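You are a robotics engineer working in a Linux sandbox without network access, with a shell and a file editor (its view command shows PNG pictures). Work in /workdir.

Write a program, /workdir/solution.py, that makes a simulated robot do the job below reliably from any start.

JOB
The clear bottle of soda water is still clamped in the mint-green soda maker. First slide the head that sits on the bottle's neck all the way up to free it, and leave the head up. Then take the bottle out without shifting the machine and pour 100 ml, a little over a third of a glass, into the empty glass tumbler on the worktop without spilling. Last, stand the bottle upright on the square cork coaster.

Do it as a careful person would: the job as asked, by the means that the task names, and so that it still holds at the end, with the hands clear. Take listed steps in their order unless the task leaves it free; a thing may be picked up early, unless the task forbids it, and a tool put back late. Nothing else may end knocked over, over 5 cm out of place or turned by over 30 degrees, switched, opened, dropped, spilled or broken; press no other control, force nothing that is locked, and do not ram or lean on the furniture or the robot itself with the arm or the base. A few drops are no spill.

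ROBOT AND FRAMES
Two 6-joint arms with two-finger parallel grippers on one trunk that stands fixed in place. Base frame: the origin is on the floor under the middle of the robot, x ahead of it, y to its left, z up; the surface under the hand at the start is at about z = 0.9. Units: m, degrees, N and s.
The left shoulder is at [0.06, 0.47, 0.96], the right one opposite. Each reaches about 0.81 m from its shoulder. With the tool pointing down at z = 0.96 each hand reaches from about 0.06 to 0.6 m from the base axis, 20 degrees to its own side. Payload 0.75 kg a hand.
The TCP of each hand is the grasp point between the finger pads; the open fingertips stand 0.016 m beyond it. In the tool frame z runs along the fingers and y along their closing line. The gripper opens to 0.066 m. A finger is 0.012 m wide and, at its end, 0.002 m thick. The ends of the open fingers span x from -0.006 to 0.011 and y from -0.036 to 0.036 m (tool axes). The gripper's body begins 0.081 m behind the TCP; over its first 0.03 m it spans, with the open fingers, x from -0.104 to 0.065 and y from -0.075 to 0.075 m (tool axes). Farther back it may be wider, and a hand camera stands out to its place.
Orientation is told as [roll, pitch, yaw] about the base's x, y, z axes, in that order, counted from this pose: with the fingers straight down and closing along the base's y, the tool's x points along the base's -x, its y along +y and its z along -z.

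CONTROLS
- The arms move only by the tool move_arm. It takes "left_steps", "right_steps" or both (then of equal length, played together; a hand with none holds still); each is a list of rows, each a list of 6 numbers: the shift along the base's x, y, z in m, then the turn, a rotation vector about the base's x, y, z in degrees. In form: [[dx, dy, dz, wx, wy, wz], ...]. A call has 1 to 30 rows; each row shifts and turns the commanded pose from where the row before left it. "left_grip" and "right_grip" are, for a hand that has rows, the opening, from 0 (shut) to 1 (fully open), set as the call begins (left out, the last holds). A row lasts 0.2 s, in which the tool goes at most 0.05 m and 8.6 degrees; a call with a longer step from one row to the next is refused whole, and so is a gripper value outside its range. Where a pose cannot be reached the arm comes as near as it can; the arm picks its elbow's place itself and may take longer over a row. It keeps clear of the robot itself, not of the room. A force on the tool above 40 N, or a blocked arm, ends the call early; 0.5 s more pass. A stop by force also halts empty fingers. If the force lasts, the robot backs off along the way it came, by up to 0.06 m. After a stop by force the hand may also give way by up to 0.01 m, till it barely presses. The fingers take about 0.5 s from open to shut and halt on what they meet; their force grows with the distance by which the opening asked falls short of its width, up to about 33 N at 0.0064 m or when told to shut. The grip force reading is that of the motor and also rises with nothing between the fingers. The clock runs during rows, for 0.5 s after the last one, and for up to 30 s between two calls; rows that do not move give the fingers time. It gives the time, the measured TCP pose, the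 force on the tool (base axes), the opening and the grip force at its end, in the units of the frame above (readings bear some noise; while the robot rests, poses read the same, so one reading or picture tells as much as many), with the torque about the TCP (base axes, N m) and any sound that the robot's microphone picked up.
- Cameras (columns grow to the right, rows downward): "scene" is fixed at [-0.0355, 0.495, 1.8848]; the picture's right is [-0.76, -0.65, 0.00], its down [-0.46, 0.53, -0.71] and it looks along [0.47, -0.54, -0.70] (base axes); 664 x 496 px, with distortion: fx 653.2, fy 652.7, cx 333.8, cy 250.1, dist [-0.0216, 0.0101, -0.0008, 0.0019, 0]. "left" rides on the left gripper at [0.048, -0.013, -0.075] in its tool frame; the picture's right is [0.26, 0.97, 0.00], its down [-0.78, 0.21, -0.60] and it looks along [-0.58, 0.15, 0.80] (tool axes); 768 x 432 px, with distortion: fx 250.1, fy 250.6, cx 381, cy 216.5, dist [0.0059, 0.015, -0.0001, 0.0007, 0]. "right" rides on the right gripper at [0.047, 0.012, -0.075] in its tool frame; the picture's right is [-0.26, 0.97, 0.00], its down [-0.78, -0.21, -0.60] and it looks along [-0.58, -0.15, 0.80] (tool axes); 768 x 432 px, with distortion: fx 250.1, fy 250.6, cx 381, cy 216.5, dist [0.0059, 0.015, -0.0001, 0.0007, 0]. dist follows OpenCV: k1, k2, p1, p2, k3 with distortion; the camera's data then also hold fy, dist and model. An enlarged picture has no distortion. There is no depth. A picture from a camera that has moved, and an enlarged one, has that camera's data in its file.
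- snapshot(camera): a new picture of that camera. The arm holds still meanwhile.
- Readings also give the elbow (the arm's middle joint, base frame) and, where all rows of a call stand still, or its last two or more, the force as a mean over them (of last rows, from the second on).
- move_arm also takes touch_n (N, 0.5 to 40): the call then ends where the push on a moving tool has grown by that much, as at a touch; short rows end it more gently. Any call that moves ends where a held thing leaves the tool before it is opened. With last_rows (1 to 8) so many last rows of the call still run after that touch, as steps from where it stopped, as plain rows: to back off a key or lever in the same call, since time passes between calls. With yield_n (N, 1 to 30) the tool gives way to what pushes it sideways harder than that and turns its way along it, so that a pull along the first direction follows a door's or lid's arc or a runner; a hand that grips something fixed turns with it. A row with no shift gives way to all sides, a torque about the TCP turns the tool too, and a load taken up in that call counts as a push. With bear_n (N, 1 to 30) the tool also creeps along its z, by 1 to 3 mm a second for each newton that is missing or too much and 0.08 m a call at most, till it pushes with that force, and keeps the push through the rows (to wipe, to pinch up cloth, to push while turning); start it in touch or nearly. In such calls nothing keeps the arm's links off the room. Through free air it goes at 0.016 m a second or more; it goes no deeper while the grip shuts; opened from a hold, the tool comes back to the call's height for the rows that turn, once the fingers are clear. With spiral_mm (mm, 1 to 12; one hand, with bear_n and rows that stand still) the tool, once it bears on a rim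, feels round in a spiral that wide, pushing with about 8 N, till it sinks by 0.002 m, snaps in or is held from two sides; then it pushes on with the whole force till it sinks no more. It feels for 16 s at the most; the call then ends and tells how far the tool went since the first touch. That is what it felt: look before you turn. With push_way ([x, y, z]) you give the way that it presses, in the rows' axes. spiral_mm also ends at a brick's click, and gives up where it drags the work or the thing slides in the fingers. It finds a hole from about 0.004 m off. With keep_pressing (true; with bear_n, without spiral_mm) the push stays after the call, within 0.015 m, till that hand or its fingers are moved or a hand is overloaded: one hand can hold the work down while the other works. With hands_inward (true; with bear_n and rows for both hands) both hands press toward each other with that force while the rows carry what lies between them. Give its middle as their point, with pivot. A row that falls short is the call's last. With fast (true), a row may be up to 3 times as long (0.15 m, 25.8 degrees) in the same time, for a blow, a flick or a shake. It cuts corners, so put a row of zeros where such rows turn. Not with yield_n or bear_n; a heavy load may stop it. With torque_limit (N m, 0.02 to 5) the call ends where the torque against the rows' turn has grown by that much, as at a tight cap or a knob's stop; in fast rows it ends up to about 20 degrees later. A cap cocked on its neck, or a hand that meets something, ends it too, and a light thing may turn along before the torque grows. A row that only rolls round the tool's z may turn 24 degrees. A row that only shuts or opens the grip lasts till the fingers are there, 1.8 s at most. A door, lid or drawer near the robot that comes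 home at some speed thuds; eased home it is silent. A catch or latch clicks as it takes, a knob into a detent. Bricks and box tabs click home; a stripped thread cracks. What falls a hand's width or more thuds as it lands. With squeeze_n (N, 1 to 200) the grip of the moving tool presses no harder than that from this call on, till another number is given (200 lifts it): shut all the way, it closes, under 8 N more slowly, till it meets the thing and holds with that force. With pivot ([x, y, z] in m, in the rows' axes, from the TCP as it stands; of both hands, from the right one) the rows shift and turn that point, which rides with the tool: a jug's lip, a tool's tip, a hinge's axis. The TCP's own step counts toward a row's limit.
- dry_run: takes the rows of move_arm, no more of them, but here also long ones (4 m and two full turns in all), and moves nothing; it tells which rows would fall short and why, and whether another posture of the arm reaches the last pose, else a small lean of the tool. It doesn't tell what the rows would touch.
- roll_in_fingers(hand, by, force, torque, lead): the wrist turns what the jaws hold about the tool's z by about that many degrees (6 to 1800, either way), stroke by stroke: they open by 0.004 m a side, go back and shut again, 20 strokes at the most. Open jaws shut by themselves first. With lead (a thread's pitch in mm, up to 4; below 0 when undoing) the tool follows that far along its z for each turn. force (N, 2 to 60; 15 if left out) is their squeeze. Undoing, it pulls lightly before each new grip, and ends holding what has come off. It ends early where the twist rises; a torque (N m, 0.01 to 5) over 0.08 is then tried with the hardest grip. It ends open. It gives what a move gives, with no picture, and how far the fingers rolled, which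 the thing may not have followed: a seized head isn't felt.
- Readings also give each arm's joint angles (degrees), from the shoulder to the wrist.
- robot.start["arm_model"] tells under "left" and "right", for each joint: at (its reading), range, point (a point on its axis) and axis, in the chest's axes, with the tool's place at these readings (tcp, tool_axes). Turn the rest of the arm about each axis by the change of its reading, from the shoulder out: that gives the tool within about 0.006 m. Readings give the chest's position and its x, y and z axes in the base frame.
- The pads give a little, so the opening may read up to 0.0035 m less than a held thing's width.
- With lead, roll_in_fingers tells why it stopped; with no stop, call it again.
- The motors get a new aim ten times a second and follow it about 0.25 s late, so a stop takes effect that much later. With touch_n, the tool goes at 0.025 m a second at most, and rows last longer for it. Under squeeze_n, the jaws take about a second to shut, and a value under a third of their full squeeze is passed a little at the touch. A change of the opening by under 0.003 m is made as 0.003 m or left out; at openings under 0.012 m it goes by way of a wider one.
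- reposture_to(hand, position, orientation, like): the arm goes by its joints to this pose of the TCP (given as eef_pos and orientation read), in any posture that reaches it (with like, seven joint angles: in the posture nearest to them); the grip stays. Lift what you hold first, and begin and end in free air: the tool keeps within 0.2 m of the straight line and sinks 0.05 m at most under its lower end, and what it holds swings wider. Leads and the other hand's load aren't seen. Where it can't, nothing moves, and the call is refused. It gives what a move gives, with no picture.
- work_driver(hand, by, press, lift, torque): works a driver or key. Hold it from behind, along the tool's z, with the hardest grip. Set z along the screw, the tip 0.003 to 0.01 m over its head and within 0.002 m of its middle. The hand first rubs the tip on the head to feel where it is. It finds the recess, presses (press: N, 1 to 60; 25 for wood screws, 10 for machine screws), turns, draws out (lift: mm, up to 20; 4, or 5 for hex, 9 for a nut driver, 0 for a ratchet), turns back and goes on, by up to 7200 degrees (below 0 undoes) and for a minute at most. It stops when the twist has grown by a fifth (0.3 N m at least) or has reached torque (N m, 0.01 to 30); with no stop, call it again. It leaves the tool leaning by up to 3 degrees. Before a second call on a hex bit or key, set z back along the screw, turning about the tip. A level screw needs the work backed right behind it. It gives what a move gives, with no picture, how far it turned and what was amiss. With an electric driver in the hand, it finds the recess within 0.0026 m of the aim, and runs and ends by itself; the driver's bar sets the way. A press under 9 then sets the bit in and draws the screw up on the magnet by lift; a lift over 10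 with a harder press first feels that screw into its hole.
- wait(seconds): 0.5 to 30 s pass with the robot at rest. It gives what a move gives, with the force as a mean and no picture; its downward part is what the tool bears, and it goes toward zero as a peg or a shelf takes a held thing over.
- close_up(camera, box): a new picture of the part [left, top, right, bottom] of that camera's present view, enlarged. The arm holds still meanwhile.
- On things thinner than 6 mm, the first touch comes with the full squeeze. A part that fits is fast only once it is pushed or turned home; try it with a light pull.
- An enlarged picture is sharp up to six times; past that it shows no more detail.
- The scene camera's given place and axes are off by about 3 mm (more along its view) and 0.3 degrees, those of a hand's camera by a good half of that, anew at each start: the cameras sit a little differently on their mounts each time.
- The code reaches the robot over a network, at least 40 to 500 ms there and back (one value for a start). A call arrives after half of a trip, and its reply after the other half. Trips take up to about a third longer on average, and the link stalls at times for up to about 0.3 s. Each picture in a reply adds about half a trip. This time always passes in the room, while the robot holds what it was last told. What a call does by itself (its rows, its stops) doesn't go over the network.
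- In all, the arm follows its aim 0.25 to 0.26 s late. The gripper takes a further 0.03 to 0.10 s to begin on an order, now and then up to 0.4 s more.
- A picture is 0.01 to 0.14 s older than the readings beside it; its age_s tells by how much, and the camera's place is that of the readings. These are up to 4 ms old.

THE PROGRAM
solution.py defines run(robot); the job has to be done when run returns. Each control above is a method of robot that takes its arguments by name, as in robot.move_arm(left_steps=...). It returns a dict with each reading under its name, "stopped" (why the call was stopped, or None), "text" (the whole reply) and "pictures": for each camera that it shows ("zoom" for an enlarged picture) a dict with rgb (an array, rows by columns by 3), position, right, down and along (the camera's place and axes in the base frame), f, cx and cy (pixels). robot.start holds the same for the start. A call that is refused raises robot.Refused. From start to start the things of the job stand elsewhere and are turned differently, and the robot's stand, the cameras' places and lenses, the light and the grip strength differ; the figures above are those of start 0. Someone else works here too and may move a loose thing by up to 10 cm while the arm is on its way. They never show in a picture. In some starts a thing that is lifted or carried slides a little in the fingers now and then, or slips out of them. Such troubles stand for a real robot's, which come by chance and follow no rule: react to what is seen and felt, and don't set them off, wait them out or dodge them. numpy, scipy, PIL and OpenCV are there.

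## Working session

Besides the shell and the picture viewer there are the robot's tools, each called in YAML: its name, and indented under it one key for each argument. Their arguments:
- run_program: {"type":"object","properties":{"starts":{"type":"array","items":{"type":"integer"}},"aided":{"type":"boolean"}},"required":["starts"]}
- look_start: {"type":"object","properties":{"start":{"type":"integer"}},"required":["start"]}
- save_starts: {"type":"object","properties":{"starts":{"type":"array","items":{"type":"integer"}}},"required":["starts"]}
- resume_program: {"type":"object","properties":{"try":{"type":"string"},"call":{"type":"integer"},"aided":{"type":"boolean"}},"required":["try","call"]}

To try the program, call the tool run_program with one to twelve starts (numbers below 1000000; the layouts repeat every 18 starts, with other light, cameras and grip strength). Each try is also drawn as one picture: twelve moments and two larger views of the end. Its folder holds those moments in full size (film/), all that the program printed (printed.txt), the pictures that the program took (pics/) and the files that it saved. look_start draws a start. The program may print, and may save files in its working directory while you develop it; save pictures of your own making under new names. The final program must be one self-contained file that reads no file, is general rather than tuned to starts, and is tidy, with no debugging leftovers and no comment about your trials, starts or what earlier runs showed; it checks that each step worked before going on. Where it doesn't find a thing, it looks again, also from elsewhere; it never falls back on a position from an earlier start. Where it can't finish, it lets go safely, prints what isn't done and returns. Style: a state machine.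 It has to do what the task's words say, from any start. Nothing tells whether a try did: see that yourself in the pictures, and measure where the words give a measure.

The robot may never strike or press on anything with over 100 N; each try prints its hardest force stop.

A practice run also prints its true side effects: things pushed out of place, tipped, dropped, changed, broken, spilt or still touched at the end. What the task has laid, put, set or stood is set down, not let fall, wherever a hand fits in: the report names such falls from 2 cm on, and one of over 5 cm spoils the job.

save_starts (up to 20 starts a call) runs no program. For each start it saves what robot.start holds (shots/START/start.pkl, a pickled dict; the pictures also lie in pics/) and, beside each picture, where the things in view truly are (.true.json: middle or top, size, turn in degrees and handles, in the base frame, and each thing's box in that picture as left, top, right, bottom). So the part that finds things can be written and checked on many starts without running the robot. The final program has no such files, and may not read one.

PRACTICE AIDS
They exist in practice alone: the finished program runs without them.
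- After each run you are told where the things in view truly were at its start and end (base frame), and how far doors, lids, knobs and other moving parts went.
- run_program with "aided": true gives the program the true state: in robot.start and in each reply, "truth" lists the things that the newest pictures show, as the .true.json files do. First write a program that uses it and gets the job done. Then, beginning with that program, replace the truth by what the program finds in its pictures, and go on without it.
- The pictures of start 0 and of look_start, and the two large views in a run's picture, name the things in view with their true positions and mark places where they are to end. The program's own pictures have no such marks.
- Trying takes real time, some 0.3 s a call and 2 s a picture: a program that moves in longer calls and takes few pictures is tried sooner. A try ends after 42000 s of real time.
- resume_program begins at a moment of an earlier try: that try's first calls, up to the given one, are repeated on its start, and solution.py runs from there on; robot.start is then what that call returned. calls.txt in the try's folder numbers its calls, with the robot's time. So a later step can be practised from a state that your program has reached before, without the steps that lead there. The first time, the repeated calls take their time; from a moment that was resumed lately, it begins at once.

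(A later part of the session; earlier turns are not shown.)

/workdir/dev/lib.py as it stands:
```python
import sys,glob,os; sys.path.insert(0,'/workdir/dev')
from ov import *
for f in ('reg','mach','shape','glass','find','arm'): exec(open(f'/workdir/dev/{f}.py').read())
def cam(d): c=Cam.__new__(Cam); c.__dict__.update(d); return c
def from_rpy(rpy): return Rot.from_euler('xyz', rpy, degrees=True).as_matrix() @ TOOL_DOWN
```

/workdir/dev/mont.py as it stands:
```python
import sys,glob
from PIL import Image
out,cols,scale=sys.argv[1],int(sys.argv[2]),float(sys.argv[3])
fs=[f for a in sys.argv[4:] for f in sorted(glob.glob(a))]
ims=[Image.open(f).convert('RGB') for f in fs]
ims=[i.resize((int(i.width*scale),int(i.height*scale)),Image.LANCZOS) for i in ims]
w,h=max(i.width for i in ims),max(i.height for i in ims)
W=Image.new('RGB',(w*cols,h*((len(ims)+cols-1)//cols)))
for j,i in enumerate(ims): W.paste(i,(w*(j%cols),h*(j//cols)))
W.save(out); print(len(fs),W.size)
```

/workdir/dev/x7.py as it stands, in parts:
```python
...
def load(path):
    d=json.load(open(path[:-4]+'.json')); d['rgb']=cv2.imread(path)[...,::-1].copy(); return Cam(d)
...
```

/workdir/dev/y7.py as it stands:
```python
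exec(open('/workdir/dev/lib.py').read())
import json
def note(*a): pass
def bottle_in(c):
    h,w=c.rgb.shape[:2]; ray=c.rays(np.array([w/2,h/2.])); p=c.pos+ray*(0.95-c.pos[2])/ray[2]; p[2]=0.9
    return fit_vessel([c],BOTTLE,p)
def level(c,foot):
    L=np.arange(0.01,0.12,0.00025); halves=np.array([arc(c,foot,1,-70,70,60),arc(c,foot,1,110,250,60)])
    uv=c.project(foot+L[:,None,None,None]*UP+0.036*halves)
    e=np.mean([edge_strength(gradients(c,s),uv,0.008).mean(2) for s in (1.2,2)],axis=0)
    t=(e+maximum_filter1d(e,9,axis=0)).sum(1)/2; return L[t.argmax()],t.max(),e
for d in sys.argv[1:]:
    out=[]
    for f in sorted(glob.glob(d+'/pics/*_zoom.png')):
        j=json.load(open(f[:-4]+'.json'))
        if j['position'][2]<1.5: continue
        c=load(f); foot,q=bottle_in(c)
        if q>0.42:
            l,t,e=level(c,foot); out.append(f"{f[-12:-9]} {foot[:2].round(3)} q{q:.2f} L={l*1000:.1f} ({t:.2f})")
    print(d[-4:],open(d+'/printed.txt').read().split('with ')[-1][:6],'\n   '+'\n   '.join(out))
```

run_program:
  starts: [2036,2037,2038,2039,2040,2041,2042,2043,2044,2045,2046,2047]

```text
start 2036: the program ran to its end; ended at 327 s after 152 calls; force stops 0; side effects: none; picture: runs/044_start2036/film.png
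truly, at the start (base frame, m): soda maker head middle [0.511, 0.25, 1.139], slid to 0.055 (shut 0.0, open 0.055); soda bottle middle [0.511, 0.265, 1.01], turned 90.0 degrees; tumbler middle [0.428, 0.03, 0.95], turned -2.0 degrees; cork coaster middle [0.389, -0.271, 0.902], turned 58.0 degrees; kitchen scale tare button middle [0.374, 0.355, 0.919], slid to -0.0 (shut 0.0, open 0.002); kitchen scale middle [0.46, 0.41, 0.909], turned -90.0 degrees; sandwich press switch middle [0.529, -0.66, 0.928], turned to -7.0 degrees (shut -7.0, open 7.0); sandwich press plate middle [0.643, -0.55, 0.993], turned to -0.0 degrees (shut 0.0, open 100.0); soda gas button middle [0.511, 0.15, 1.234], slid to -0.0 (shut 0.0, open 0.003); soda maker middle [0.511, 0.215, 1.065], turned -180.0 degrees; stand mixer beater middle [0.55, 0.8, 1.031], turned to 0.0 degrees (shut 0.0, open 180.0); mixer bowl middle [0.55, 0.782, 1.016], turned -90.0 degrees; sandwich press middle [0.666, -0.55, 0.934], turned -90.0 degrees
truly, at the end (base frame, m): soda maker head middle [0.512, 0.251, 1.194], slid to 0.0001 (shut 0.0, open 0.055); soda bottle middle [0.382, -0.268, 0.999], turned 42.0 degrees; tumbler middle [0.428, 0.03, 0.95], turned -2.0 degrees; cork coaster middle [0.389, -0.271, 0.902], turned 58.0 degrees; soda gas button middle [0.512, 0.15, 1.234], slid to -0.0 (shut 0.0, open 0.003); soda maker middle [0.512, 0.215, 1.065], turned -180.0 degrees; kitchen scale middle [0.46, 0.41, 0.909], turned -90.0 degrees; slow cooker heat dial middle [0.543, -0.1, 0.952], turned to 210.0 degrees (shut 210.0, open 0.0); slow cooker lid middle [0.673, -0.1, 1.105], turned -90.0 degrees; sandwich press plate middle [0.643, -0.55, 0.993], turned to -0.0 degrees (shut 0.0, open 100.0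)
truly, parts that move: soda maker head slides from 0 (shut) to 55 (open) mm: 55 at the start, -0 to 55 on the way, 0.1 at the end; kitchen scale tare button slides from 0 (shut) to 2 (open) mm: -0 at the start, -0 to -0 on the way, -0 at the end; sandwich press switch turns from -7 (shut) to 7 (open) degrees: -7 at the start, -7 to -7 on the way, -7 at the end; sandwich press plate turns from 0 (shut) to 100 (open) degrees: -0 at the start, -0 to -0 on the way, -0 at the end; soda gas button slides from 0 (shut) to 3 (open) mm: -0 at the start, -0 to -0 on the way, -0 at the end; stand mixer beater turns from 0 (shut) to 180 (open) degrees: 0 at the start, 0 to 0 on the way, 0 at the end; slow cooker heat dial turns from 210 (shut) to 0 (open) degrees: 210 at the start, 210 to 210 on the way, 210 at the end; napkin drawer slides from 0 (shut) to 350 (open) mm: 0 at the start, 0 to 0 on the way, 0 at the end
Done, with 102 ml in the tumbler.

start 2037: the program ran to its end; ended at 320 s after 154 calls; force stops 0; side effects: none; picture: runs/044_start2037/film.png
truly, at the start (base frame, m): soda maker head middle [0.561, 0.25, 1.139], slid to 0.055 (shut 0.0, open 0.055); soda bottle middle [0.561, 0.265, 1.01], turned 90.0 degrees; tumbler middle [0.494, 0.017, 0.95], turned -110.0 degrees; cork coaster middle [0.467, -0.098, 0.902], turned -108.0 degrees; kitchen scale tare button middle [0.424, 0.355, 0.919], slid to -0.0 (shut 0.0, open 0.002); kitchen scale middle [0.51, 0.41, 0.909], turned -90.0 degrees; sandwich press switch middle [0.579, -0.66, 0.928], turned to -7.0 degrees (shut -7.0, open 7.0); soda gas button middle [0.561, 0.15, 1.234], slid to -0.0 (shut 0.0, open 0.003); soda maker middle [0.561, 0.215, 1.065], turned -180.0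 degrees; sandwich press plate middle [0.693, -0.55, 0.993], turned to -0.0 degrees (shut 0.0, open 100.0)
truly, at the end (base frame, m): soda maker head middle [0.562, 0.251, 1.194], slid to 0.0001 (shut 0.0, open 0.055); soda bottle middle [0.463, -0.091, 0.999], turned 60.0 degrees; tumbler middle [0.494, 0.017, 0.95], turned -110.0 degrees; cork coaster middle [0.467, -0.098, 0.902], turned -108.0 degrees; kitchen scale tare button middle [0.424, 0.356, 0.919], slid to -0.0 (shut 0.0, open 0.002); soda gas button middle [0.562, 0.151, 1.234], slid to -0.0 (shut 0.0, open 0.003); soda maker middle [0.562, 0.216, 1.065], turned -180.0 degrees; kitchen scale middle [0.51, 0.411, 0.909], turned -90.0 degrees; slow cooker heat dial middle [0.593, -0.1, 0.952], turned to 210.0 degrees (shut 210.0, open 0.0)
truly, parts that move: soda maker head slides from 0 (shut) to 55 (open) mm: 55 at the start, -0 to 55 on the way, 0.1 at the end; kitchen scale tare button slides from 0 (shut) to 2 (open) mm: -0 at the start, -0 to -0 on the way, -0 at the end; sandwich press switch turns from -7 (shut) to 7 (open) degrees: -7 at the start, -7 to -7 on the way, -7 at the end; soda gas button slides from 0 (shut) to 3 (open) mm: -0 at the start, -0 to -0 on the way, -0 at the end; sandwich press plate turns from 0 (shut) to 100 (open) degrees: -0 at the start, -0 to -0 on the way, -0 at the end; slow cooker heat dial turns from 210 (shut) to 0 (open) degrees: 210 at the start, 210 to 210 on the way, 210 at the end; napkin drawer slides from 0 (shut) to 350 (open) mm: 0 at the start, 0 to 0 on the way, 0 at the end; essence cupboard door turns from 0 (shut) to 100 (open) degrees: 0 at the start, 0 to 0 on the way, 0 at the end
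Done, with 100 ml in the tumbler.

start 2038: the program ran to its end; ended at 297 s after 143 calls; force stops 0; side effects: none; picture: runs/044_start2038/film.png
truly, at the start (base frame, m): soda maker head middle [0.511, 0.15, 1.139], slid to 0.055 (shut 0.0, open 0.055); soda bottle middle [0.511, 0.165, 1.01], turned 90.0 degrees; tumbler middle [0.467, -0.088, 0.95], turned -101.0 degrees; cork coaster middle [0.447, -0.219, 0.902], turned 129.0 degrees; kitchen scale tare button middle [0.374, 0.255, 0.919], slid to -0.0 (shut 0.0, open 0.002); kitchen scale middle [0.46, 0.31, 0.909], turned -90.0 degrees; stand mixer beater middle [0.55, 0.7, 1.031], turned to 0.0 degrees (shut 0.0, open 180.0); mixer bowl middle [0.55, 0.682, 1.016], turned -90.0 degrees; stand mixer head middle [0.631, 0.7, 1.186], turned to -0.0 degrees (shut 0.0, open 50.0); slow cooker heat dial middle [0.543, -0.2, 0.952], turned to 210.0 degrees (shut 210.0, open 0.0); sandwich press plate middle [0.643, -0.65, 0.993], turned to -0.0 degrees (shut 0.0, open 100.0); sandwich press switch middle [0.529, -0.76, 0.928], turned to -7.0 degrees (shut -7.0, open 7.0)
truly, at the end (base frame, m): soda maker head middle [0.513, 0.15, 1.194], slid to 0.0001 (shut 0.0, open 0.055); soda bottle middle [0.444, -0.219, 0.999], turned 55.0 degrees; tumbler middle [0.467, -0.088, 0.95], turned -101.0 degrees; cork coaster middle [0.447, -0.219, 0.902], turned 129.0 degrees; kitchen scale tare button middle [0.374, 0.255, 0.919], slid to -0.0 (shut 0.0, open 0.002); kitchen scale middle [0.46, 0.31, 0.909], turned -90.0 degrees; soda gas button middle [0.512, 0.05, 1.234], slid to -0.0 (shut 0.0, open 0.003); slow cooker heat dial middle [0.543, -0.2, 0.952], turned to 210.0 degrees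 (shut 210.0, open 0.0); soda maker middle [0.513, 0.115, 1.065], turned 179.0 degrees; slow cooker lid middle [0.673, -0.2, 1.105], turned -90.0 degrees; slow cooker middle [0.673, -0.2, 0.99], turned -90.0 degrees
truly, parts that move: soda maker head slides from 0 (shut) to 55 (open) mm: 55 at the start, -0 to 55 on the way, 0.1 at the end; kitchen scale tare button slides from 0 (shut) to 2 (open) mm: -0 at the start, -0 to -0 on the way, -0 at the end; stand mixer beater turns from 0 (shut) to 180 (open) degrees: 0 at the start, 0 to 0 on the way, 0 at the end; stand mixer head turns from 0 (shut) to 50 (open) degrees: -0 at the start, -0 to -0 on the way, -0 at the end; slow cooker heat dial turns from 210 (shut) to 0 (open) degrees: 210 at the start, 210 to 210 on the way, 210 at the end; sandwich press plate turns from 0 (shut) to 100 (open) degrees: -0 at the start, -0 to -0 on the way, -0 at the end; sandwich press switch turns from -7 (shut) to 7 (open) degrees: -7 at the start, -7 to -7 on the way, -7 at the end; soda gas button slides from 0 (shut) to 3 (open) mm: -0 at the start, -0 to -0 on the way, -0 at the end
Done, with 100 ml in the tumbler.

start 2039: the program ran to its end; ended at 270 s after 144 calls; force stops 0; side effects: none; picture: runs/044_start2039/film.png
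truly, at the start (base frame, m): soda maker head middle [0.511, 0.15, 1.139], slid to 0.055 (shut 0.0, open 0.055); soda bottle middle [0.511, 0.165, 1.01], turned 90.0 degrees; tumbler middle [0.38, 0.014, 0.95], turned 108.0 degrees; cork coaster middle [0.355, -0.21, 0.902], turned 174.0 degrees; kitchen scale tare button middle [0.374, 0.255, 0.919], slid to -0.0 (shut 0.0, open 0.002); kitchen scale middle [0.46, 0.31, 0.909], turned -90.0 degrees; stand mixer beater middle [0.55, 0.7, 1.031], turned to 0.0 degrees (shut 0.0, open 180.0); mixer bowl middle [0.55, 0.682, 1.016], turned -90.0 degrees; stand mixer head middle [0.631, 0.7, 1.186], turned to -0.0 degrees (shut 0.0, open 50.0); slow cooker heat dial middle [0.543, -0.2, 0.952], turned to 210.0 degrees (shut 210.0, open 0.0); sandwich press plate middle [0.643, -0.65, 0.993], turned to -0.0 degrees (shut 0.0, open 100.0)
truly, at the end (base frame, m): soda maker head middle [0.513, 0.151, 1.194], slid to 0.0001 (shut 0.0, open 0.055); soda bottle middle [0.356, -0.205, 0.999], turned 64.0 degrees; tumbler middle [0.38, 0.014, 0.95], turned 108.0 degrees; cork coaster middle [0.355, -0.21, 0.902], turned 174.0 degrees; kitchen scale tare button middle [0.374, 0.256, 0.919], slid to -0.0 (shut 0.0, open 0.002); kitchen scale middle [0.46, 0.311, 0.909], turned -90.0 degrees; slow cooker heat dial middle [0.543, -0.2, 0.952], turned to 210.0 degrees (shut 210.0, open 0.0); soda gas button middle [0.513, 0.051, 1.234], slid to -0.0 (shut 0.0, open 0.003); soda maker middle [0.513, 0.116, 1.065], turned -180.0 degrees; slow cooker lid middle [0.673, -0.2, 1.105], turned -90.0 degrees; slow cooker middle [0.673, -0.2, 0.99], turned -90.0 degrees
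truly, parts that move: soda maker head slides from 0 (shut) to 55 (open) mm: 55 at the start, -0 to 55 on the way, 0.1 at the end; kitchen scale tare button slides from 0 (shut) to 2 (open) mm: -0 at the start, -0 to -0 on the way, -0 at the end; stand mixer beater turns from 0 (shut) to 180 (open) degrees: 0 at the start, 0 to 0 on the way, 0 at the end; stand mixer head turns from 0 (shut) to 50 (open) degrees: -0 at the start, -0 to -0 on the way, -0 at the end; slow cooker heat dial turns from 210 (shut) to 0 (open) degrees: 210 at the start, 210 to 210 on the way, 210 at the end; sandwich press plate turns from 0 (shut) to 100 (open) degrees: -0 at the start, -0 to -0 on the way, -0 at the end; soda gas button slides from 0 (shut) to 3 (open) mm: -0 at the start, -0 to -0 on the way, -0 at the end; napkin drawer slides from 0 (shut) to 350 (open) mm: 0 at the start, 0 to 0 on the way, 0 at the end
Done, with 110 ml in the tumbler.

start 2040: the program ran to its end; ended at 305 s after 150 calls; force stops 0; side effects: none; picture: runs/044_start2040/film.png
truly, at the start (base frame, m): soda maker head middle [0.561, 0.25, 1.139], slid to 0.055 (shut 0.0, open 0.055); soda bottle middle [0.561, 0.265, 1.01], turned 90.0 degrees; tumbler middle [0.431, 0.015, 0.95], turned -2.0 degrees; cork coaster middle [0.486, -0.134, 0.902], turned 55.0 degrees; kitchen scale tare button middle [0.424, 0.355, 0.919], slid to -0.0 (shut 0.0, open 0.002); kitchen scale middle [0.51, 0.41, 0.909], turned -90.0 degrees; sandwich press switch middle [0.579, -0.66, 0.928], turned to -7.0 degrees (shut -7.0, open 7.0); soda gas button middle [0.561, 0.15, 1.234], slid to -0.0 (shut 0.0, open 0.003); soda maker middle [0.561, 0.215, 1.065], turned -180.0 degrees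; sandwich press plate middle [0.693, -0.55, 0.993], turned to -0.0 degrees (shut 0.0, open 100.0)
truly, at the end (base frame, m): soda maker head middle [0.562, 0.252, 1.194], slid to 0.0 (shut 0.0, open 0.055); soda bottle middle [0.477, -0.132, 0.999], turned 46.0 degrees; tumbler middle [0.431, 0.015, 0.95], turned -2.0 degrees; cork coaster middle [0.486, -0.134, 0.902], turned 55.0 degrees; kitchen scale tare button middle [0.424, 0.356, 0.919], slid to -0.0 (shut 0.0, open 0.002); soda gas button middle [0.563, 0.152, 1.234], slid to -0.0 (shut 0.0, open 0.003); soda maker middle [0.562, 0.217, 1.065], turned -180.0 degrees; kitchen scale middle [0.51, 0.412, 0.909], turned -90.0 degrees; slow cooker heat dial middle [0.593, -0.1, 0.952], turned to 210.0 degrees (shut 210.0, open 0.0)
truly, parts that move: soda maker head slides from 0 (shut) to 55 (open) mm: 55 at the start, -0 to 55 on the way, 0 at the end; kitchen scale tare button slides from 0 (shut) to 2 (open) mm: -0 at the start, -0 to -0 on the way, -0 at the end; sandwich press switch turns from -7 (shut) to 7 (open) degrees: -7 at the start, -7 to -7 on the way, -7 at the end; soda gas button slides from 0 (shut) to 3 (open) mm: -0 at the start, -0 to -0 on the way, -0 at the end; sandwich press plate turns from 0 (shut) to 100 (open) degrees: -0 at the start, -0 to -0 on the way, -0 at the end; slow cooker heat dial turns from 210 (shut) to 0 (open) degrees: 210 at the start, 210 to 210 on the way, 210 at the end; napkin drawer slides from 0 (shut) to 350 (open) mm: 0 at the start, 0 to 0 on the way, 0 at the end; essence cupboard door turns from 0 (shut) to 100 (open) degrees: 0 at the start, 0 to 0 on the way, 0 at the end
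Done, with 107 ml in the tumbler.

start 2041: the program ran to its end; ended at 246 s after 128 calls; force stops 0; side effects: none; picture: runs/044_start2041/film.png
truly, at the start (base frame, m): soda maker head middle [0.561, 0.25, 1.139], slid to 0.055 (shut 0.0, open 0.055); soda bottle middle [0.561, 0.265, 1.01], turned 90.0 degrees; tumbler middle [0.517, -0.046, 0.95], turned -148.0 degrees; cork coaster middle [0.476, -0.201, 0.902], turned -36.0 degrees; kitchen scale middle [0.51, 0.41, 0.909], turned -90.0 degrees; sandwich press switch middle [0.579, -0.66, 0.928], turned to -7.0 degrees (shut -7.0, open 7.0); soda gas button middle [0.561, 0.15, 1.234], slid to -0.0 (shut 0.0, open 0.003); soda maker middle [0.561, 0.215, 1.065], turned -180.0 degrees; sandwich press plate middle [0.693, -0.55, 0.993], turned to -0.0 degrees (shut 0.0, open 100.0)
truly, at the end (base frame, m): soda maker head middle [0.562, 0.251, 1.194], slid to 0.0001 (shut 0.0, open 0.055); soda bottle middle [0.474, -0.195, 0.999], turned 44.0 degrees; tumbler middle [0.517, -0.046, 0.95], turned -148.0 degrees; cork coaster middle [0.476, -0.201, 0.902], turned -36.0 degrees; soda gas button middle [0.563, 0.151, 1.234], slid to -0.0 (shut 0.0, open 0.003); soda maker middle [0.562, 0.216, 1.065], turned -179.0 degrees; kitchen scale middle [0.51, 0.411, 0.909], turned -90.0 degrees; slow cooker heat dial middle [0.593, -0.1, 0.952], turned to 210.0 degrees (shut 210.0, open 0.0)
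truly, parts that move: soda maker head slides from 0 (shut) to 55 (open) mm: 55 at the start, -0 to 55 on the way, 0.1 at the end; sandwich press switch turns from -7 (shut) to 7 (open) degrees: -7 at the start, -7 to -7 on the way, -7 at the end; soda gas button slides from 0 (shut) to 3 (open) mm: -0 at the start, -0 to -0 on the way, -0 at the end; sandwich press plate turns from 0 (shut) to 100 (open) degrees: -0 at the start, -0 to -0 on the way, -0 at the end; slow cooker heat dial turns from 210 (shut) to 0 (open) degrees: 210 at the start, 210 to 210 on the way, 210 at the end; kitchen scale tare button slides from 0 (shut) to 2 (open) mm: -0 at the start, -0 to -0 on the way, -0 at the end; napkin drawer slides from 0 (shut) to 350 (open) mm: 0 at the start, 0 to 0 on the way, 0 at the end; essence cupboard door turns from 0 (shut) to 100 (open) degrees: 0 at the start, 0 to 0 on the way, 0 at the end
Done, with 95 ml in the tumbler.

start 2042: the program ran to its end; ended at 332 s after 175 calls; force stops 0; side effects: none; picture: runs/044_start2042/film.png
truly, at the start (base frame, m): soda maker head middle [0.561, 0.15, 1.139], slid to 0.055 (shut 0.0, open 0.055); soda bottle middle [0.561, 0.165, 1.01], turned 90.0 degrees; tumbler middle [0.421, -0.05, 0.95], turned 54.0 degrees; cork coaster middle [0.425, -0.249, 0.902], turned 143.0 degrees; kitchen scale tare button middle [0.424, 0.255, 0.919], slid to -0.0 (shut 0.0, open 0.002); kitchen scale middle [0.51, 0.31, 0.909], turned -90.0 degrees; stand mixer beater middle [0.6, 0.7, 1.031], turned to 0.0 degrees (shut 0.0, open 180.0); mixer bowl middle [0.6, 0.682, 1.016], turned -90.0 degrees; stand mixer head middle [0.681, 0.7, 1.186], turned to -0.0 degrees (shut 0.0, open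 50.0); slow cooker heat dial middle [0.593, -0.2, 0.952], turned to 210.0 degrees (shut 210.0, open 0.0)
truly, at the end (base frame, m): soda maker head middle [0.561, 0.151, 1.194], slid to 0.0001 (shut 0.0, open 0.055); soda bottle middle [0.422, -0.24, 0.999], turned 44.0 degrees; tumbler middle [0.421, -0.05, 0.95], turned 54.0 degrees; cork coaster middle [0.425, -0.249, 0.902], turned 143.0 degrees; kitchen scale tare button middle [0.424, 0.255, 0.919], slid to -0.0 (shut 0.0, open 0.002); kitchen scale middle [0.51, 0.311, 0.909], turned -90.0 degrees; soda gas button middle [0.561, 0.051, 1.234], slid to -0.0 (shut 0.0, open 0.003); slow cooker heat dial middle [0.593, -0.2, 0.952], turned to 210.0 degrees (shut 210.0, open 0.0); soda maker middle [0.561, 0.116, 1.065], turned -180.0 degrees; slow cooker lid middle [0.723, -0.2, 1.105], turned -90.0 degrees
truly, parts that move: soda maker head slides from 0 (shut) to 55 (open) mm: 55 at the start, -0 to 55 on the way, 0.1 at the end; kitchen scale tare button slides from 0 (shut) to 2 (open) mm: -0 at the start, -0 to -0 on the way, -0 at the end; stand mixer beater turns from 0 (shut) to 180 (open) degrees: 0 at the start, 0 to 0 on the way, 0 at the end; stand mixer head turns from 0 (shut) to 50 (open) degrees: -0 at the start, -0 to -0 on the way, -0 at the end; slow cooker heat dial turns from 210 (shut) to 0 (open) degrees: 210 at the start, 210 to 210 on the way, 210 at the end; soda gas button slides from 0 (shut) to 3 (open) mm: -0 at the start, -0 to -0 on the way, -0 at the end; napkin drawer slides from 0 (shut) to 350 (open) mm: 0 at the start, 0 to 0 on the way, 0 at the end
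Done, with 96 ml in the tumbler.

start 2043: the program ran to its end; ended at 260 s after 138 calls; force stops 0; side effects: none; picture: runs/044_start2043/film.png
truly, at the start (base frame, m): soda maker head middle [0.511, 0.15, 1.139], slid to 0.055 (shut 0.0, open 0.055); soda bottle middle [0.511, 0.165, 1.01], turned 90.0 degrees; tumbler middle [0.367, -0.123, 0.95], turned -108.0 degrees; cork coaster middle [0.401, -0.316, 0.902], turned -19.0 degrees; kitchen scale tare button middle [0.374, 0.255, 0.919], slid to -0.0 (shut 0.0, open 0.002); kitchen scale middle [0.46, 0.31, 0.909], turned -90.0 degrees; stand mixer beater middle [0.55, 0.7, 1.031], turned to 0.0 degrees (shut 0.0, open 180.0); mixer bowl middle [0.55, 0.682, 1.016], turned -90.0 degrees; stand mixer head middle [0.631, 0.7, 1.186], turned to -0.0 degrees (shut 0.0, open 50.0); slow cooker heat dial middle [0.543, -0.2, 0.952], turned to 210.0 degrees (shut 210.0, open 0.0); sandwich press plate middle [0.643, -0.65, 0.993], turned to -0.0 degrees (shut 0.0, open 100.0); sandwich press switch middle [0.529, -0.76, 0.928], turned to -7.0 degrees (shut -7.0, open 7.0)
truly, at the end (base frame, m): soda maker head middle [0.511, 0.151, 1.194], slid to 0.0001 (shut 0.0, open 0.055); soda bottle middle [0.402, -0.309, 0.999], turned 50.0 degrees; tumbler middle [0.367, -0.123, 0.95], turned -108.0 degrees; cork coaster middle [0.401, -0.316, 0.902], turned -19.0 degrees; kitchen scale tare button middle [0.374, 0.256, 0.919], slid to -0.0 (shut 0.0, open 0.002); kitchen scale middle [0.46, 0.311, 0.909], turned -90.0 degrees; soda gas button middle [0.512, 0.051, 1.234], slid to -0.0 (shut 0.0, open 0.003); slow cooker heat dial middle [0.543, -0.2, 0.952], turned to 210.0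 degrees (shut 210.0, open 0.0); soda maker middle [0.512, 0.116, 1.065], turned -180.0 degrees; slow cooker lid middle [0.673, -0.2, 1.105], turned -90.0 degrees; slow cooker middle [0.673, -0.2, 0.99], turned -90.0 degrees
truly, parts that move: soda maker head slides from 0 (shut) to 55 (open) mm: 55 at the start, -0 to 55 on the way, 0.1 at the end; kitchen scale tare button slides from 0 (shut) to 2 (open) mm: -0 at the start, -0 to -0 on the way, -0 at the end; stand mixer beater turns from 0 (shut) to 180 (open) degrees: 0 at the start, 0 to 0 on the way, 0 at the end; stand mixer head turns from 0 (shut) to 50 (open) degrees: -0 at the start, -0 to -0 on the way, -0 at the end; slow cooker heat dial turns from 210 (shut) to 0 (open) degrees: 210 at the start, 210 to 210 on the way, 210 at the end; sandwich press plate turns from 0 (shut) to 100 (open) degrees: -0 at the start, -0 to -0 on the way, -0 at the end; sandwich press switch turns from -7 (shut) to 7 (open) degrees: -7 at the start, -7 to -7 on the way, -7 at the end; soda gas button slides from 0 (shut) to 3 (open) mm: -0 at the start, -0 to -0 on the way, -0 at the end
Done, with 97 ml in the tumbler.

start 2044: the program ran to its end; ended at 341 s after 180 calls; force stops 0; side effects: none; picture: runs/044_start2044/film.png
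truly, at the start (base frame, m): soda maker head middle [0.561, 0.25, 1.139], slid to 0.055 (shut 0.0, open 0.055); soda bottle middle [0.561, 0.265, 1.01], turned 90.0 degrees; tumbler middle [0.441, 0.06, 0.95], turned -120.0 degrees; cork coaster middle [0.484, -0.124, 0.902], turned 131.0 degrees; kitchen scale middle [0.51, 0.41, 0.909], turned -90.0 degrees; sandwich press switch middle [0.579, -0.66, 0.928], turned to -7.0 degrees (shut -7.0, open 7.0); soda gas button middle [0.561, 0.15, 1.234], slid to -0.0 (shut 0.0, open 0.003); soda maker middle [0.561, 0.215, 1.065], turned -180.0 degrees; sandwich press plate middle [0.693, -0.55, 0.993], turned to -0.0 degrees (shut 0.0, open 100.0)
truly, at the end (base frame, m): soda maker head middle [0.561, 0.255, 1.194], slid to 0.0001 (shut 0.0, open 0.055); soda bottle middle [0.483, -0.122, 0.999], turned 57.0 degrees; tumbler middle [0.441, 0.06, 0.95], turned -120.0 degrees; cork coaster middle [0.484, -0.124, 0.902], turned 131.0 degrees; kitchen scale tare button middle [0.425, 0.357, 0.919], slid to -0.0 (shut 0.0, open 0.002); soda gas button middle [0.563, 0.155, 1.234], slid to -0.0 (shut 0.0, open 0.003); soda maker middle [0.562, 0.22, 1.065], turned -179.0 degrees; kitchen scale middle [0.51, 0.414, 0.909], turned -89.0 degrees; slow cooker heat dial middle [0.593, -0.1, 0.952], turned to 210.0 degrees (shut 210.0, open 0.0)
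truly, parts that move: soda maker head slides from 0 (shut) to 55 (open) mm: 55 at the start, -0 to 55 on the way, 0.1 at the end; sandwich press switch turns from -7 (shut) to 7 (open) degrees: -7 at the start, -7 to -7 on the way, -7 at the end; soda gas button slides from 0 (shut) to 3 (open) mm: -0 at the start, -0 to -0 on the way, -0 at the end; sandwich press plate turns from 0 (shut) to 100 (open) degrees: -0 at the start, -0 to -0 on the way, -0 at the end; slow cooker heat dial turns from 210 (shut) to 0 (open) degrees: 210 at the start, 210 to 210 on the way, 210 at the end; kitchen scale tare button slides from 0 (shut) to 2 (open) mm: -0 at the start, -0 to -0 on the way, -0 at the end; napkin drawer slides from 0 (shut) to 350 (open) mm: 0 at the start, 0 to 0 on the way, 0 at the end
take_out: the right arm fell short
Done, with 103 ml in the tumbler.

start 2045: the program ran to its end; ended at 277 s after 148 calls; force stops 0; side effects: none; picture: runs/044_start2045/film.png
truly, at the start (base frame, m): soda maker head middle [0.561, 0.25, 1.139], slid to 0.055 (shut 0.0, open 0.055); soda bottle middle [0.561, 0.265, 1.01], turned 90.0 degrees; tumbler middle [0.394, 0.063, 0.95], turned -126.0 degrees; cork coaster middle [0.467, -0.153, 0.902], turned 156.0 degrees; kitchen scale middle [0.51, 0.41, 0.909], turned -90.0 degrees; sandwich press switch middle [0.579, -0.66, 0.928], turned to -7.0 degrees (shut -7.0, open 7.0); soda gas button middle [0.561, 0.15, 1.234], slid to -0.0 (shut 0.0, open 0.003); soda maker middle [0.561, 0.215, 1.065], turned -180.0 degrees; sandwich press plate middle [0.693, -0.55, 0.993], turned to -0.0 degrees (shut 0.0, open 100.0)
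truly, at the end (base frame, m): soda maker head middle [0.562, 0.251, 1.194], slid to 0.0 (shut 0.0, open 0.055); soda bottle middle [0.465, -0.15, 0.999], turned 66.0 degrees; tumbler middle [0.394, 0.063, 0.95], turned -126.0 degrees; cork coaster middle [0.467, -0.153, 0.902], turned 156.0 degrees; kitchen scale tare button middle [0.424, 0.355, 0.919], slid to -0.0 (shut 0.0, open 0.002); soda gas button middle [0.562, 0.151, 1.234], slid to -0.0 (shut 0.0, open 0.003); soda maker middle [0.562, 0.216, 1.065], turned -180.0 degrees; kitchen scale middle [0.51, 0.411, 0.909], turned -90.0 degrees; slow cooker heat dial middle [0.593, -0.1, 0.952], turned to 210.0 degrees (shut 210.0, open 0.0)
truly, parts that move: soda maker head slides from 0 (shut) to 55 (open) mm: 55 at the start, -0 to 55 on the way, 0 at the end; sandwich press switch turns from -7 (shut) to 7 (open) degrees: -7 at the start, -7 to -7 on the way, -7 at the end; soda gas button slides from 0 (shut) to 3 (open) mm: -0 at the start, -0 to -0 on the way, -0 at the end; sandwich press plate turns from 0 (shut) to 100 (open) degrees: -0 at the start, -0 to -0 on the way, -0 at the end; kitchen scale tare button slides from 0 (shut) to 2 (open) mm: -0 at the start, -0 to -0 on the way, -0 at the end; slow cooker heat dial turns from 210 (shut) to 0 (open) degrees: 210 at the start, 210 to 210 on the way, 210 at the end; napkin drawer slides from 0 (shut) to 350 (open) mm: 0 at the start, 0 to 0 on the way, 0 at the end; whisk drawer slides from 0 (shut) to 350 (open) mm: 0 at the start, 0 to 0 on the way, 0 at the end
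Done, with 99 ml in the tumbler.

start 2046: the program ran to its end; ended at 262 s after 142 calls; force stops 0; side effects: none; picture: runs/044_start2046/film.png
truly, at the start (base frame, m): soda maker head middle [0.511, 0.15, 1.139], slid to 0.055 (shut 0.0, open 0.055); soda bottle middle [0.511, 0.165, 1.01], turned 90.0 degrees; tumbler middle [0.463, -0.104, 0.95], turned 136.0 degrees; cork coaster middle [0.399, -0.374, 0.902], turned 73.0 degrees; kitchen scale tare button middle [0.374, 0.255, 0.919], slid to -0.0 (shut 0.0, open 0.002); kitchen scale middle [0.46, 0.31, 0.909], turned -90.0 degrees; stand mixer beater middle [0.55, 0.7, 1.031], turned to 0.0 degrees (shut 0.0, open 180.0); mixer bowl middle [0.55, 0.682, 1.016], turned -90.0 degrees; stand mixer head middle [0.631, 0.7, 1.186], turned to -0.0 degrees (shut 0.0, open 50.0); sandwich press plate middle [0.643, -0.65, 0.993], turned to -0.0 degrees (shut 0.0, open 100.0); sandwich press switch middle [0.529, -0.76, 0.928], turned to -7.0 degrees (shut -7.0, open 7.0)
truly, at the end (base frame, m): soda maker head middle [0.511, 0.152, 1.194], slid to 0.0 (shut 0.0, open 0.055); soda bottle middle [0.399, -0.366, 0.999], turned 35.0 degrees; tumbler middle [0.463, -0.104, 0.95], turned 136.0 degrees; cork coaster middle [0.399, -0.374, 0.902], turned 73.0 degrees; kitchen scale tare button middle [0.374, 0.255, 0.919], slid to -0.0 (shut 0.0, open 0.002); kitchen scale middle [0.46, 0.311, 0.909], turned -90.0 degrees; soda gas button middle [0.512, 0.051, 1.234], slid to -0.0 (shut 0.0, open 0.003); slow cooker heat dial middle [0.543, -0.2, 0.952], turned to 210.0 degrees (shut 210.0, open 0.0); soda maker middle [0.511, 0.116, 1.065], turned -180.0 degrees; slow cooker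 lid middle [0.673, -0.2, 1.105], turned -90.0 degrees; slow cooker middle [0.673, -0.2, 0.99], turned -90.0 degrees
truly, parts that move: soda maker head slides from 0 (shut) to 55 (open) mm: 55 at the start, -0 to 55 on the way, 0 at the end; kitchen scale tare button slides from 0 (shut) to 2 (open) mm: -0 at the start, -0 to -0 on the way, -0 at the end; stand mixer beater turns from 0 (shut) to 180 (open) degrees: 0 at the start, 0 to 0 on the way, 0 at the end; stand mixer head turns from 0 (shut) to 50 (open) degrees: -0 at the start, -0 to -0 on the way, -0 at the end; sandwich press plate turns from 0 (shut) to 100 (open) degrees: -0 at the start, -0 to -0 on the way, -0 at the end; sandwich press switch turns from -7 (shut) to 7 (open) degrees: -7 at the start, -7 to -7 on the way, -7 at the end; soda gas button slides from 0 (shut) to 3 (open) mm: -0 at the start, -0 to -0 on the way, -0 at the end; slow cooker heat dial turns from 210 (shut) to 0 (open) degrees: 210 at the start, 210 to 210 on the way, 210 at the end
Done, with 98 ml in the tumbler.

start 2047: the program ran to its end; ended at 296 s after 140 calls; force stops 0; side effects: none; picture: runs/044_start2047/film.png
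truly, at the start (base frame, m): soda maker head middle [0.511, 0.15, 1.139], slid to 0.055 (shut 0.0, open 0.055); soda bottle middle [0.511, 0.165, 1.01], turned 90.0 degrees; tumbler middle [0.419, -0.113, 0.95], turned 48.0 degrees; cork coaster middle [0.427, -0.368, 0.902], turned 101.0 degrees; kitchen scale tare button middle [0.374, 0.255, 0.919], slid to -0.0 (shut 0.0, open 0.002); kitchen scale middle [0.46, 0.31, 0.909], turned -90.0 degrees; stand mixer beater middle [0.55, 0.7, 1.031], turned to 0.0 degrees (shut 0.0, open 180.0); mixer bowl middle [0.55, 0.682, 1.016], turned -90.0 degrees; stand mixer head middle [0.631, 0.7, 1.186], turned to -0.0 degrees (shut 0.0, open 50.0); sandwich press plate middle [0.643, -0.65, 0.993], turned to -0.0 degrees (shut 0.0, open 100.0); sandwich press switch middle [0.529, -0.76, 0.928], turned to -7.0 degrees (shut -7.0, open 7.0)
truly, at the end (base frame, m): soda maker head middle [0.51, 0.151, 1.194], slid to 0.0001 (shut 0.0, open 0.055); soda bottle middle [0.426, -0.363, 0.999], turned 38.0 degrees; tumbler middle [0.419, -0.113, 0.95], turned 48.0 degrees; cork coaster middle [0.427, -0.368, 0.902], turned 101.0 degrees; kitchen scale tare button middle [0.374, 0.255, 0.919], slid to -0.0 (shut 0.0, open 0.002); kitchen scale middle [0.46, 0.311, 0.909], turned -90.0 degrees; slow cooker heat dial middle [0.543, -0.2, 0.952], turned to 210.0 degrees (shut 210.0, open 0.0); soda gas button middle [0.511, 0.051, 1.234], slid to -0.0 (shut 0.0, open 0.003); soda maker middle [0.511, 0.116, 1.065], turned -179.0 degrees; slow cooker lid middle [0.673, -0.2, 1.105], turned -90.0 degrees; slow cooker middle [0.673, -0.2, 0.99], turned -90.0 degrees
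truly, parts that move: soda maker head slides from 0 (shut) to 55 (open) mm: 55 at the start, -0 to 55 on the way, 0.1 at the end; kitchen scale tare button slides from 0 (shut) to 2 (open) mm: -0 at the start, -0 to -0 on the way, -0 at the end; stand mixer beater turns from 0 (shut) to 180 (open) degrees: 0 at the start, 0 to 0 on the way, 0 at the end; stand mixer head turns from 0 (shut) to 50 (open) degrees: -0 at the start, -0 to -0 on the way, -0 at the end; sandwich press plate turns from 0 (shut) to 100 (open) degrees: -0 at the start, -0 to -0 on the way, -0 at the end; sandwich press switch turns from -7 (shut) to 7 (open) degrees: -7 at the start, -7 to -7 on the way, -7 at the end; soda gas button slides from 0 (shut) to 3 (open) mm: -0 at the start, -0 to -0 on the way, -0 at the end; slow cooker heat dial turns from 210 (shut) to 0 (open) degrees: 210 at the start, 210 to 210 on the way, 210 at the end
Done, with 100 ml in the tumbler.
```

```bash
cd /workdir; cmp solution.py dev/sol_044.py && cmp solution.py runs/044_start2036/solution.py && echo same; python3 dev/y5b.py runs/044_start20* && python3 dev/y7.py runs/044_start20* | awk '/ml/{printf "\n%s %s:",$1,$2;next}{for(i=1;i<=NF;i++) if($i ~ /^L=/) printf " %s",$i}'; echo; ls -la y5.png
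```

```text
same
2036 152_zoom.png [ 4.9 -0.6  3.8 -0.  -0. ] 0.45
2037 156_zoom.png [ 0.5 -1.3 -1.4 -2.8  3.3] 0.55
2038 149_zoom.png [ 2.2 -1.9 -2.6  0.1 -0.8] 0.51
2039 152_zoom.png [ 3.2 -2.1 -1.1  5.7  2.8] 0.34
2040 166_zoom.png [ 1.9 -2.5  1.2  1.  -1.6] 0.59
2041 140_zoom.png [-2.1  2.6  8.9  3.4 -4.2] 0.44
2042 183_zoom.png [-0.8 -0.6  0.2  0.5  0.3] 0.52
2043 149_zoom.png [ 3.6 -0.8  5.5  3.7 -4.7] 0.45
2044 186_zoom.png [-1.9  4.8  2.5 -0.6 -1.8] 0.49
2045 155_zoom.png [ 0.4  2.6  0.7 -1.6 -1.4] 0.6
2046 146_zoom.png [ 1.2 -4.   3.5  1.7 -0.8] 0.52
2047 147_zoom.png [ 3.7  0.3 -1.3  2.4 -5.3] 0.44

2036 102: L=64.5 L=63.8 L=37.5 L=41.0 L=41.0 L=41.3
2037 100: L=66.3 L=66.3 L=32.8 L=34.0 L=39.3 L=39.3 L=39.5
2038 100: L=61.8 L=40.8 L=39.8 L=41.0
2039 110: L=39.0 L=39.0
2040 107: L=67.5 L=67.3 L=40.0 L=40.0
2041 95: L=66.8 L=67.0 L=41.0 L=40.8
2042 96: L=62.0 L=60.8 L=62.3 L=62.0 L=43.0 L=43.3
2043 97: L=65.3 L=65.5 L=42.5 L=42.3
2044 103: L=66.5 L=67.0 L=40.0 L=40.0 L=40.5
2045 99: L=67.0 L=65.8 L=40.8 L=42.3 L=42.3
2046 98: L=67.8 L=67.3 L=41.5 L=41.5 L=42.0
2047 100: L=66.0 L=66.5 L=39.8 L=40.0
-rw-r--r-- 1 agent agent 2605938 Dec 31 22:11 y5.png
```

```bash
cd /workdir && grep -n "fell short" -B14 -A3 dev/arm.py | head -60; for s in 2044 2042; do echo $s; python3 - <<E
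import glob,json
out=[]
for f in sorted(glob.glob('runs/044_start$s/pics/*.json')):
    j=json.load(open(f)); n=f.split('/')[-1][:-5]
    if 'zoom' in n: n+=':S' if j['position'][2]>1.5 else ':h'
    out.append(n)
print(' '.join(out))
E
done
```

```text
118-        """Give up a move that has ended early; the next one is reckoned afresh from where the arm rests."""
119-        self.way, self.trim = np.zeros(6), self.trim - self.trim.mean(0)
120-        self.aim = self.aim_for(self.q)
121-        raise Halt(f'the {self.side} arm {why}')
122-
123-    def follow(self, path, free=True, **options):
124-        """Go through these joint angles, one a row; in free air the remaining error is learnt."""
125-        aims, last, start = [], self.q, self.q
126-        for q in path:
127-            self.way = np.where(np.abs(q - last) > (0.02 if aims else 0.12), np.sign(q - last), self.way)
128-            aims.append(self.aim_for(q))
129-            last = q
130-        self.send(aims, **options)
131-        if np.linalg.norm(self.pose()[0] - self.pose(last)[0]) > 0.035:
132:            self.abandon('fell short')
133-        if free:
134-            went = (last - start) * self.way > 0.1
135-            self.trim[(self.way > 0).astype(int), range(6)] += 0.6 * went * np.clip(last - self.q, -1, 1)
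2044
000_left 000_right 000_scene 004_scene 007_zoom:S 008_zoom:S 009_left 010_right 013_left 016_left 018_right 022_right 071_zoom:S 072_left 081_right 084_left 085_zoom:S 091_zoom:h 100_zoom:h 105_zoom:h 107_zoom:h 110_zoom:S 111_zoom:S 112_zoom:h 115_zoom:h 122_zoom:S 123_zoom:S 128_zoom:S 129_right 136_zoom:h 138_zoom:h 139_zoom:S 142_zoom:h 144_zoom:S 145_left 152_zoom:h 154_zoom:h 156_zoom:h 159_zoom:h 161_zoom:h 163_zoom:h 165_zoom:h 167_zoom:h 170_zoom:h 172_zoom:h 175_zoom:h 177_zoom:h 179_zoom:h 182_zoom:h 184_zoom:h 186_zoom:h 191_zoom:S 197_zoom:S 198_zoom:h 205_zoom:S 206_right 207_zoom:S 208_right 210_left 213_right 216_zoom:S
2042
000_left 000_right 000_scene 004_scene 007_zoom:S 008_zoom:S 009_left 010_right 013_left 016_left 018_right 022_right 063_zoom:S 064_left 068_right 071_left 072_zoom:S 077_zoom:h 079_zoom:h 082_zoom:S 083_zoom:S 084_zoom:h 086_zoom:h 094_zoom:S 095_zoom:S 100_zoom:S 101_right 108_zoom:h 110_zoom:h 111_zoom:S 114_zoom:h 115_zoom:S 116_zoom:S 118_left 120_right 121_zoom:S 122_zoom:h 128_zoom:h 135_zoom:S 136_zoom:S 139_zoom:S 140_right 147_zoom:h 150_zoom:h 151_zoom:S 153_zoom:h 155_zoom:S 156_left 159_zoom:h 161_zoom:h 163_zoom:h 165_zoom:h 167_zoom:h 170_zoom:h 172_zoom:h 174_zoom:h 176_zoom:h 178_zoom:h 180_zoom:h 183_zoom:h 187_zoom:S 190_left 192_right 193_zoom:S 199_zoom:S 200_zoom:h 207_zoom:S 208_right 209_zoom:S 210_right
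```

View /workdir/y5.png

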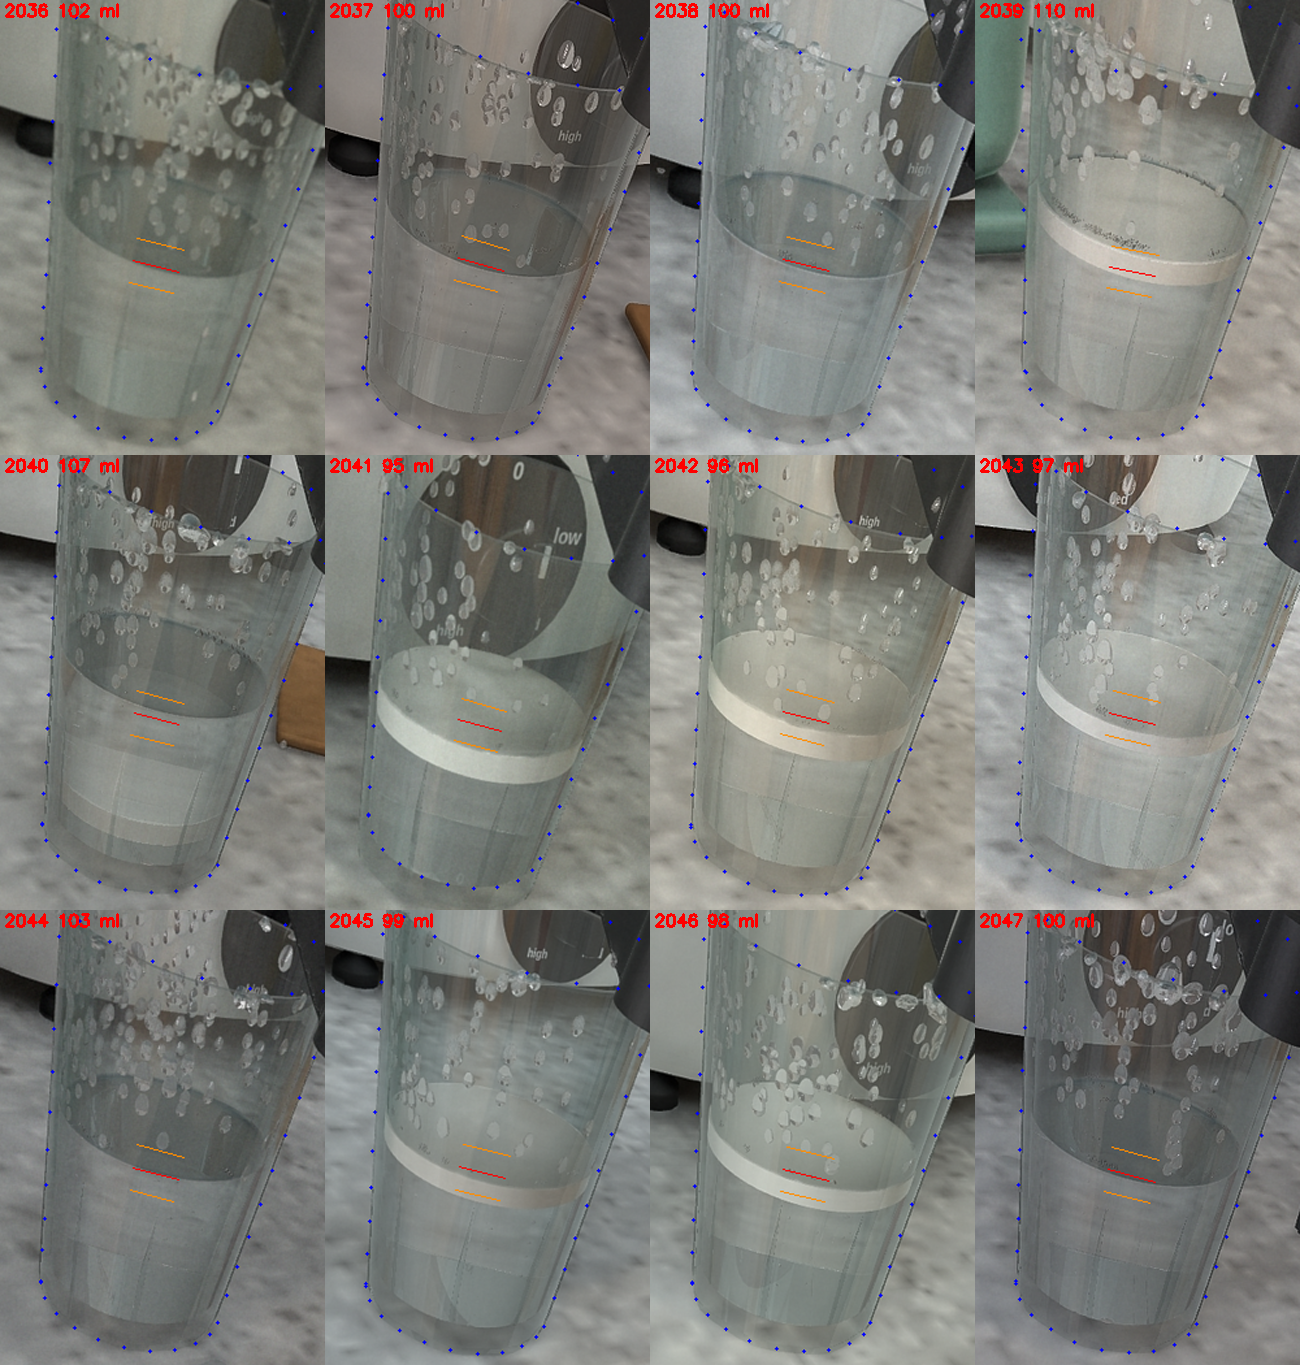

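View /workdir/runs/044_start2044/film.png

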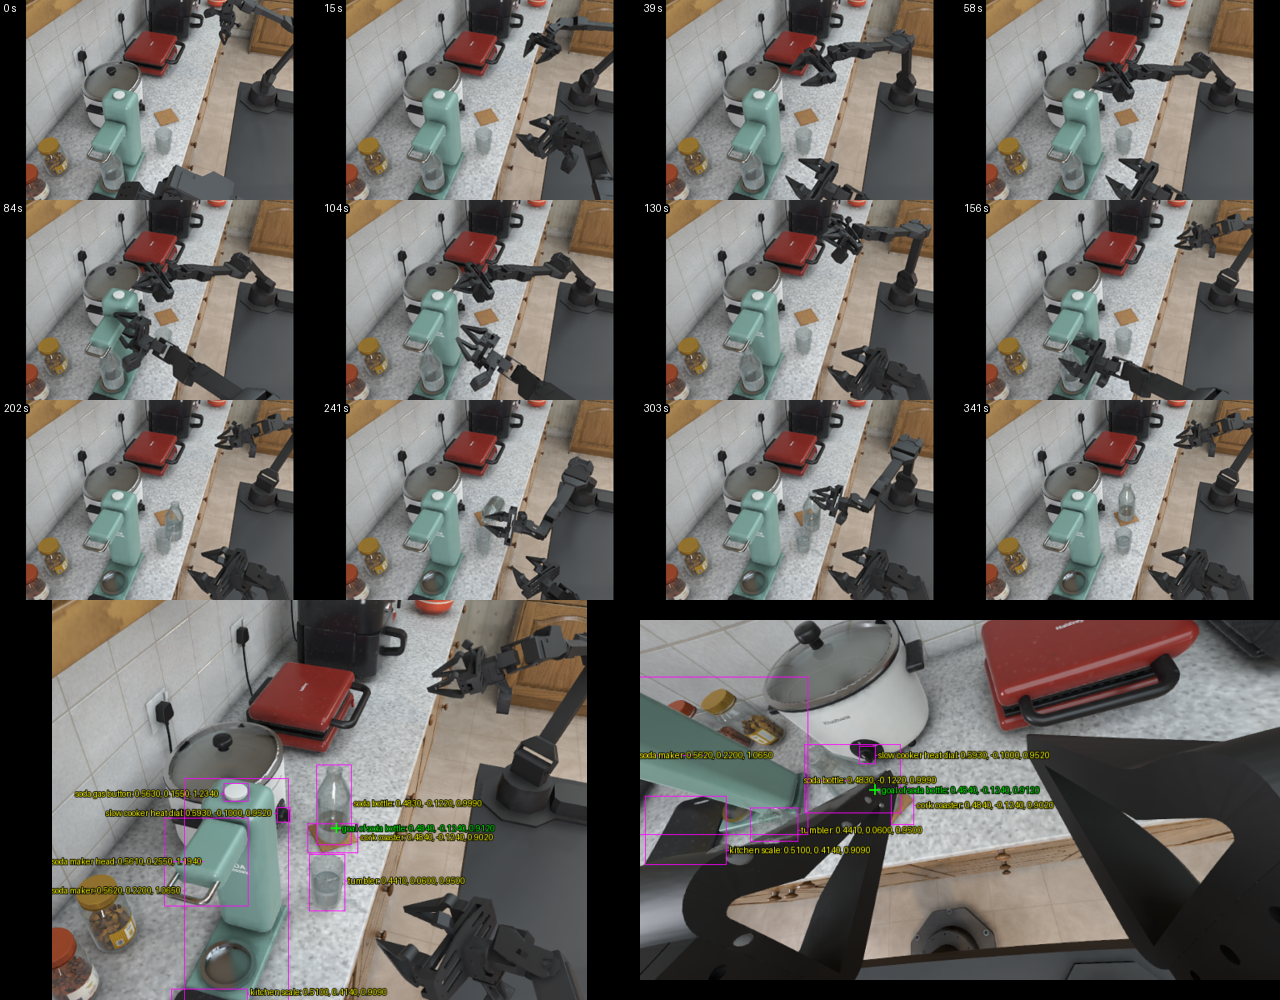

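```bash
cd /workdir && P=runs/044_start2042/pics; python3 dev/mont.py m.png 3 0.7 $P/108_zoom.png $P/110_zoom.png $P/114_zoom.png $P/122_zoom.png $P/147_zoom.png $P/153_zoom.png; sed -n 35,62p runs/044_start2044/calls.txt | tr '\n' ';'
```

```text
6 (1611, 608)
35 84.2 s move_arm;36 86.6 s move_arm;37 89.0 s move_arm;38 90.2 s move_arm;39 91.2 s move_arm;40 92.2 s move_arm;41 93.2 s move_arm;42 94.1 s move_arm;43 95.1 s move_arm;44 97.1 s move_arm;45 98.3 s move_arm;46 101.0 s move_arm;47 103.5 s move_arm;48 106.5 s move_arm;49 109.8 s move_arm;50 112.7 s move_arm;51 115.9 s move_arm;52 119.1 s move_arm;53 119.3 s close_up;54 119.7 s snapshot;55 123.0 s move_arm;56 124.7 s move_arm;57 130.1 s move_arm;58 132.5 s move_arm;59 137.7 s move_arm;60 137.9 s snapshot;61 141.9 s move_arm;62 143.1 s move_arm;
```

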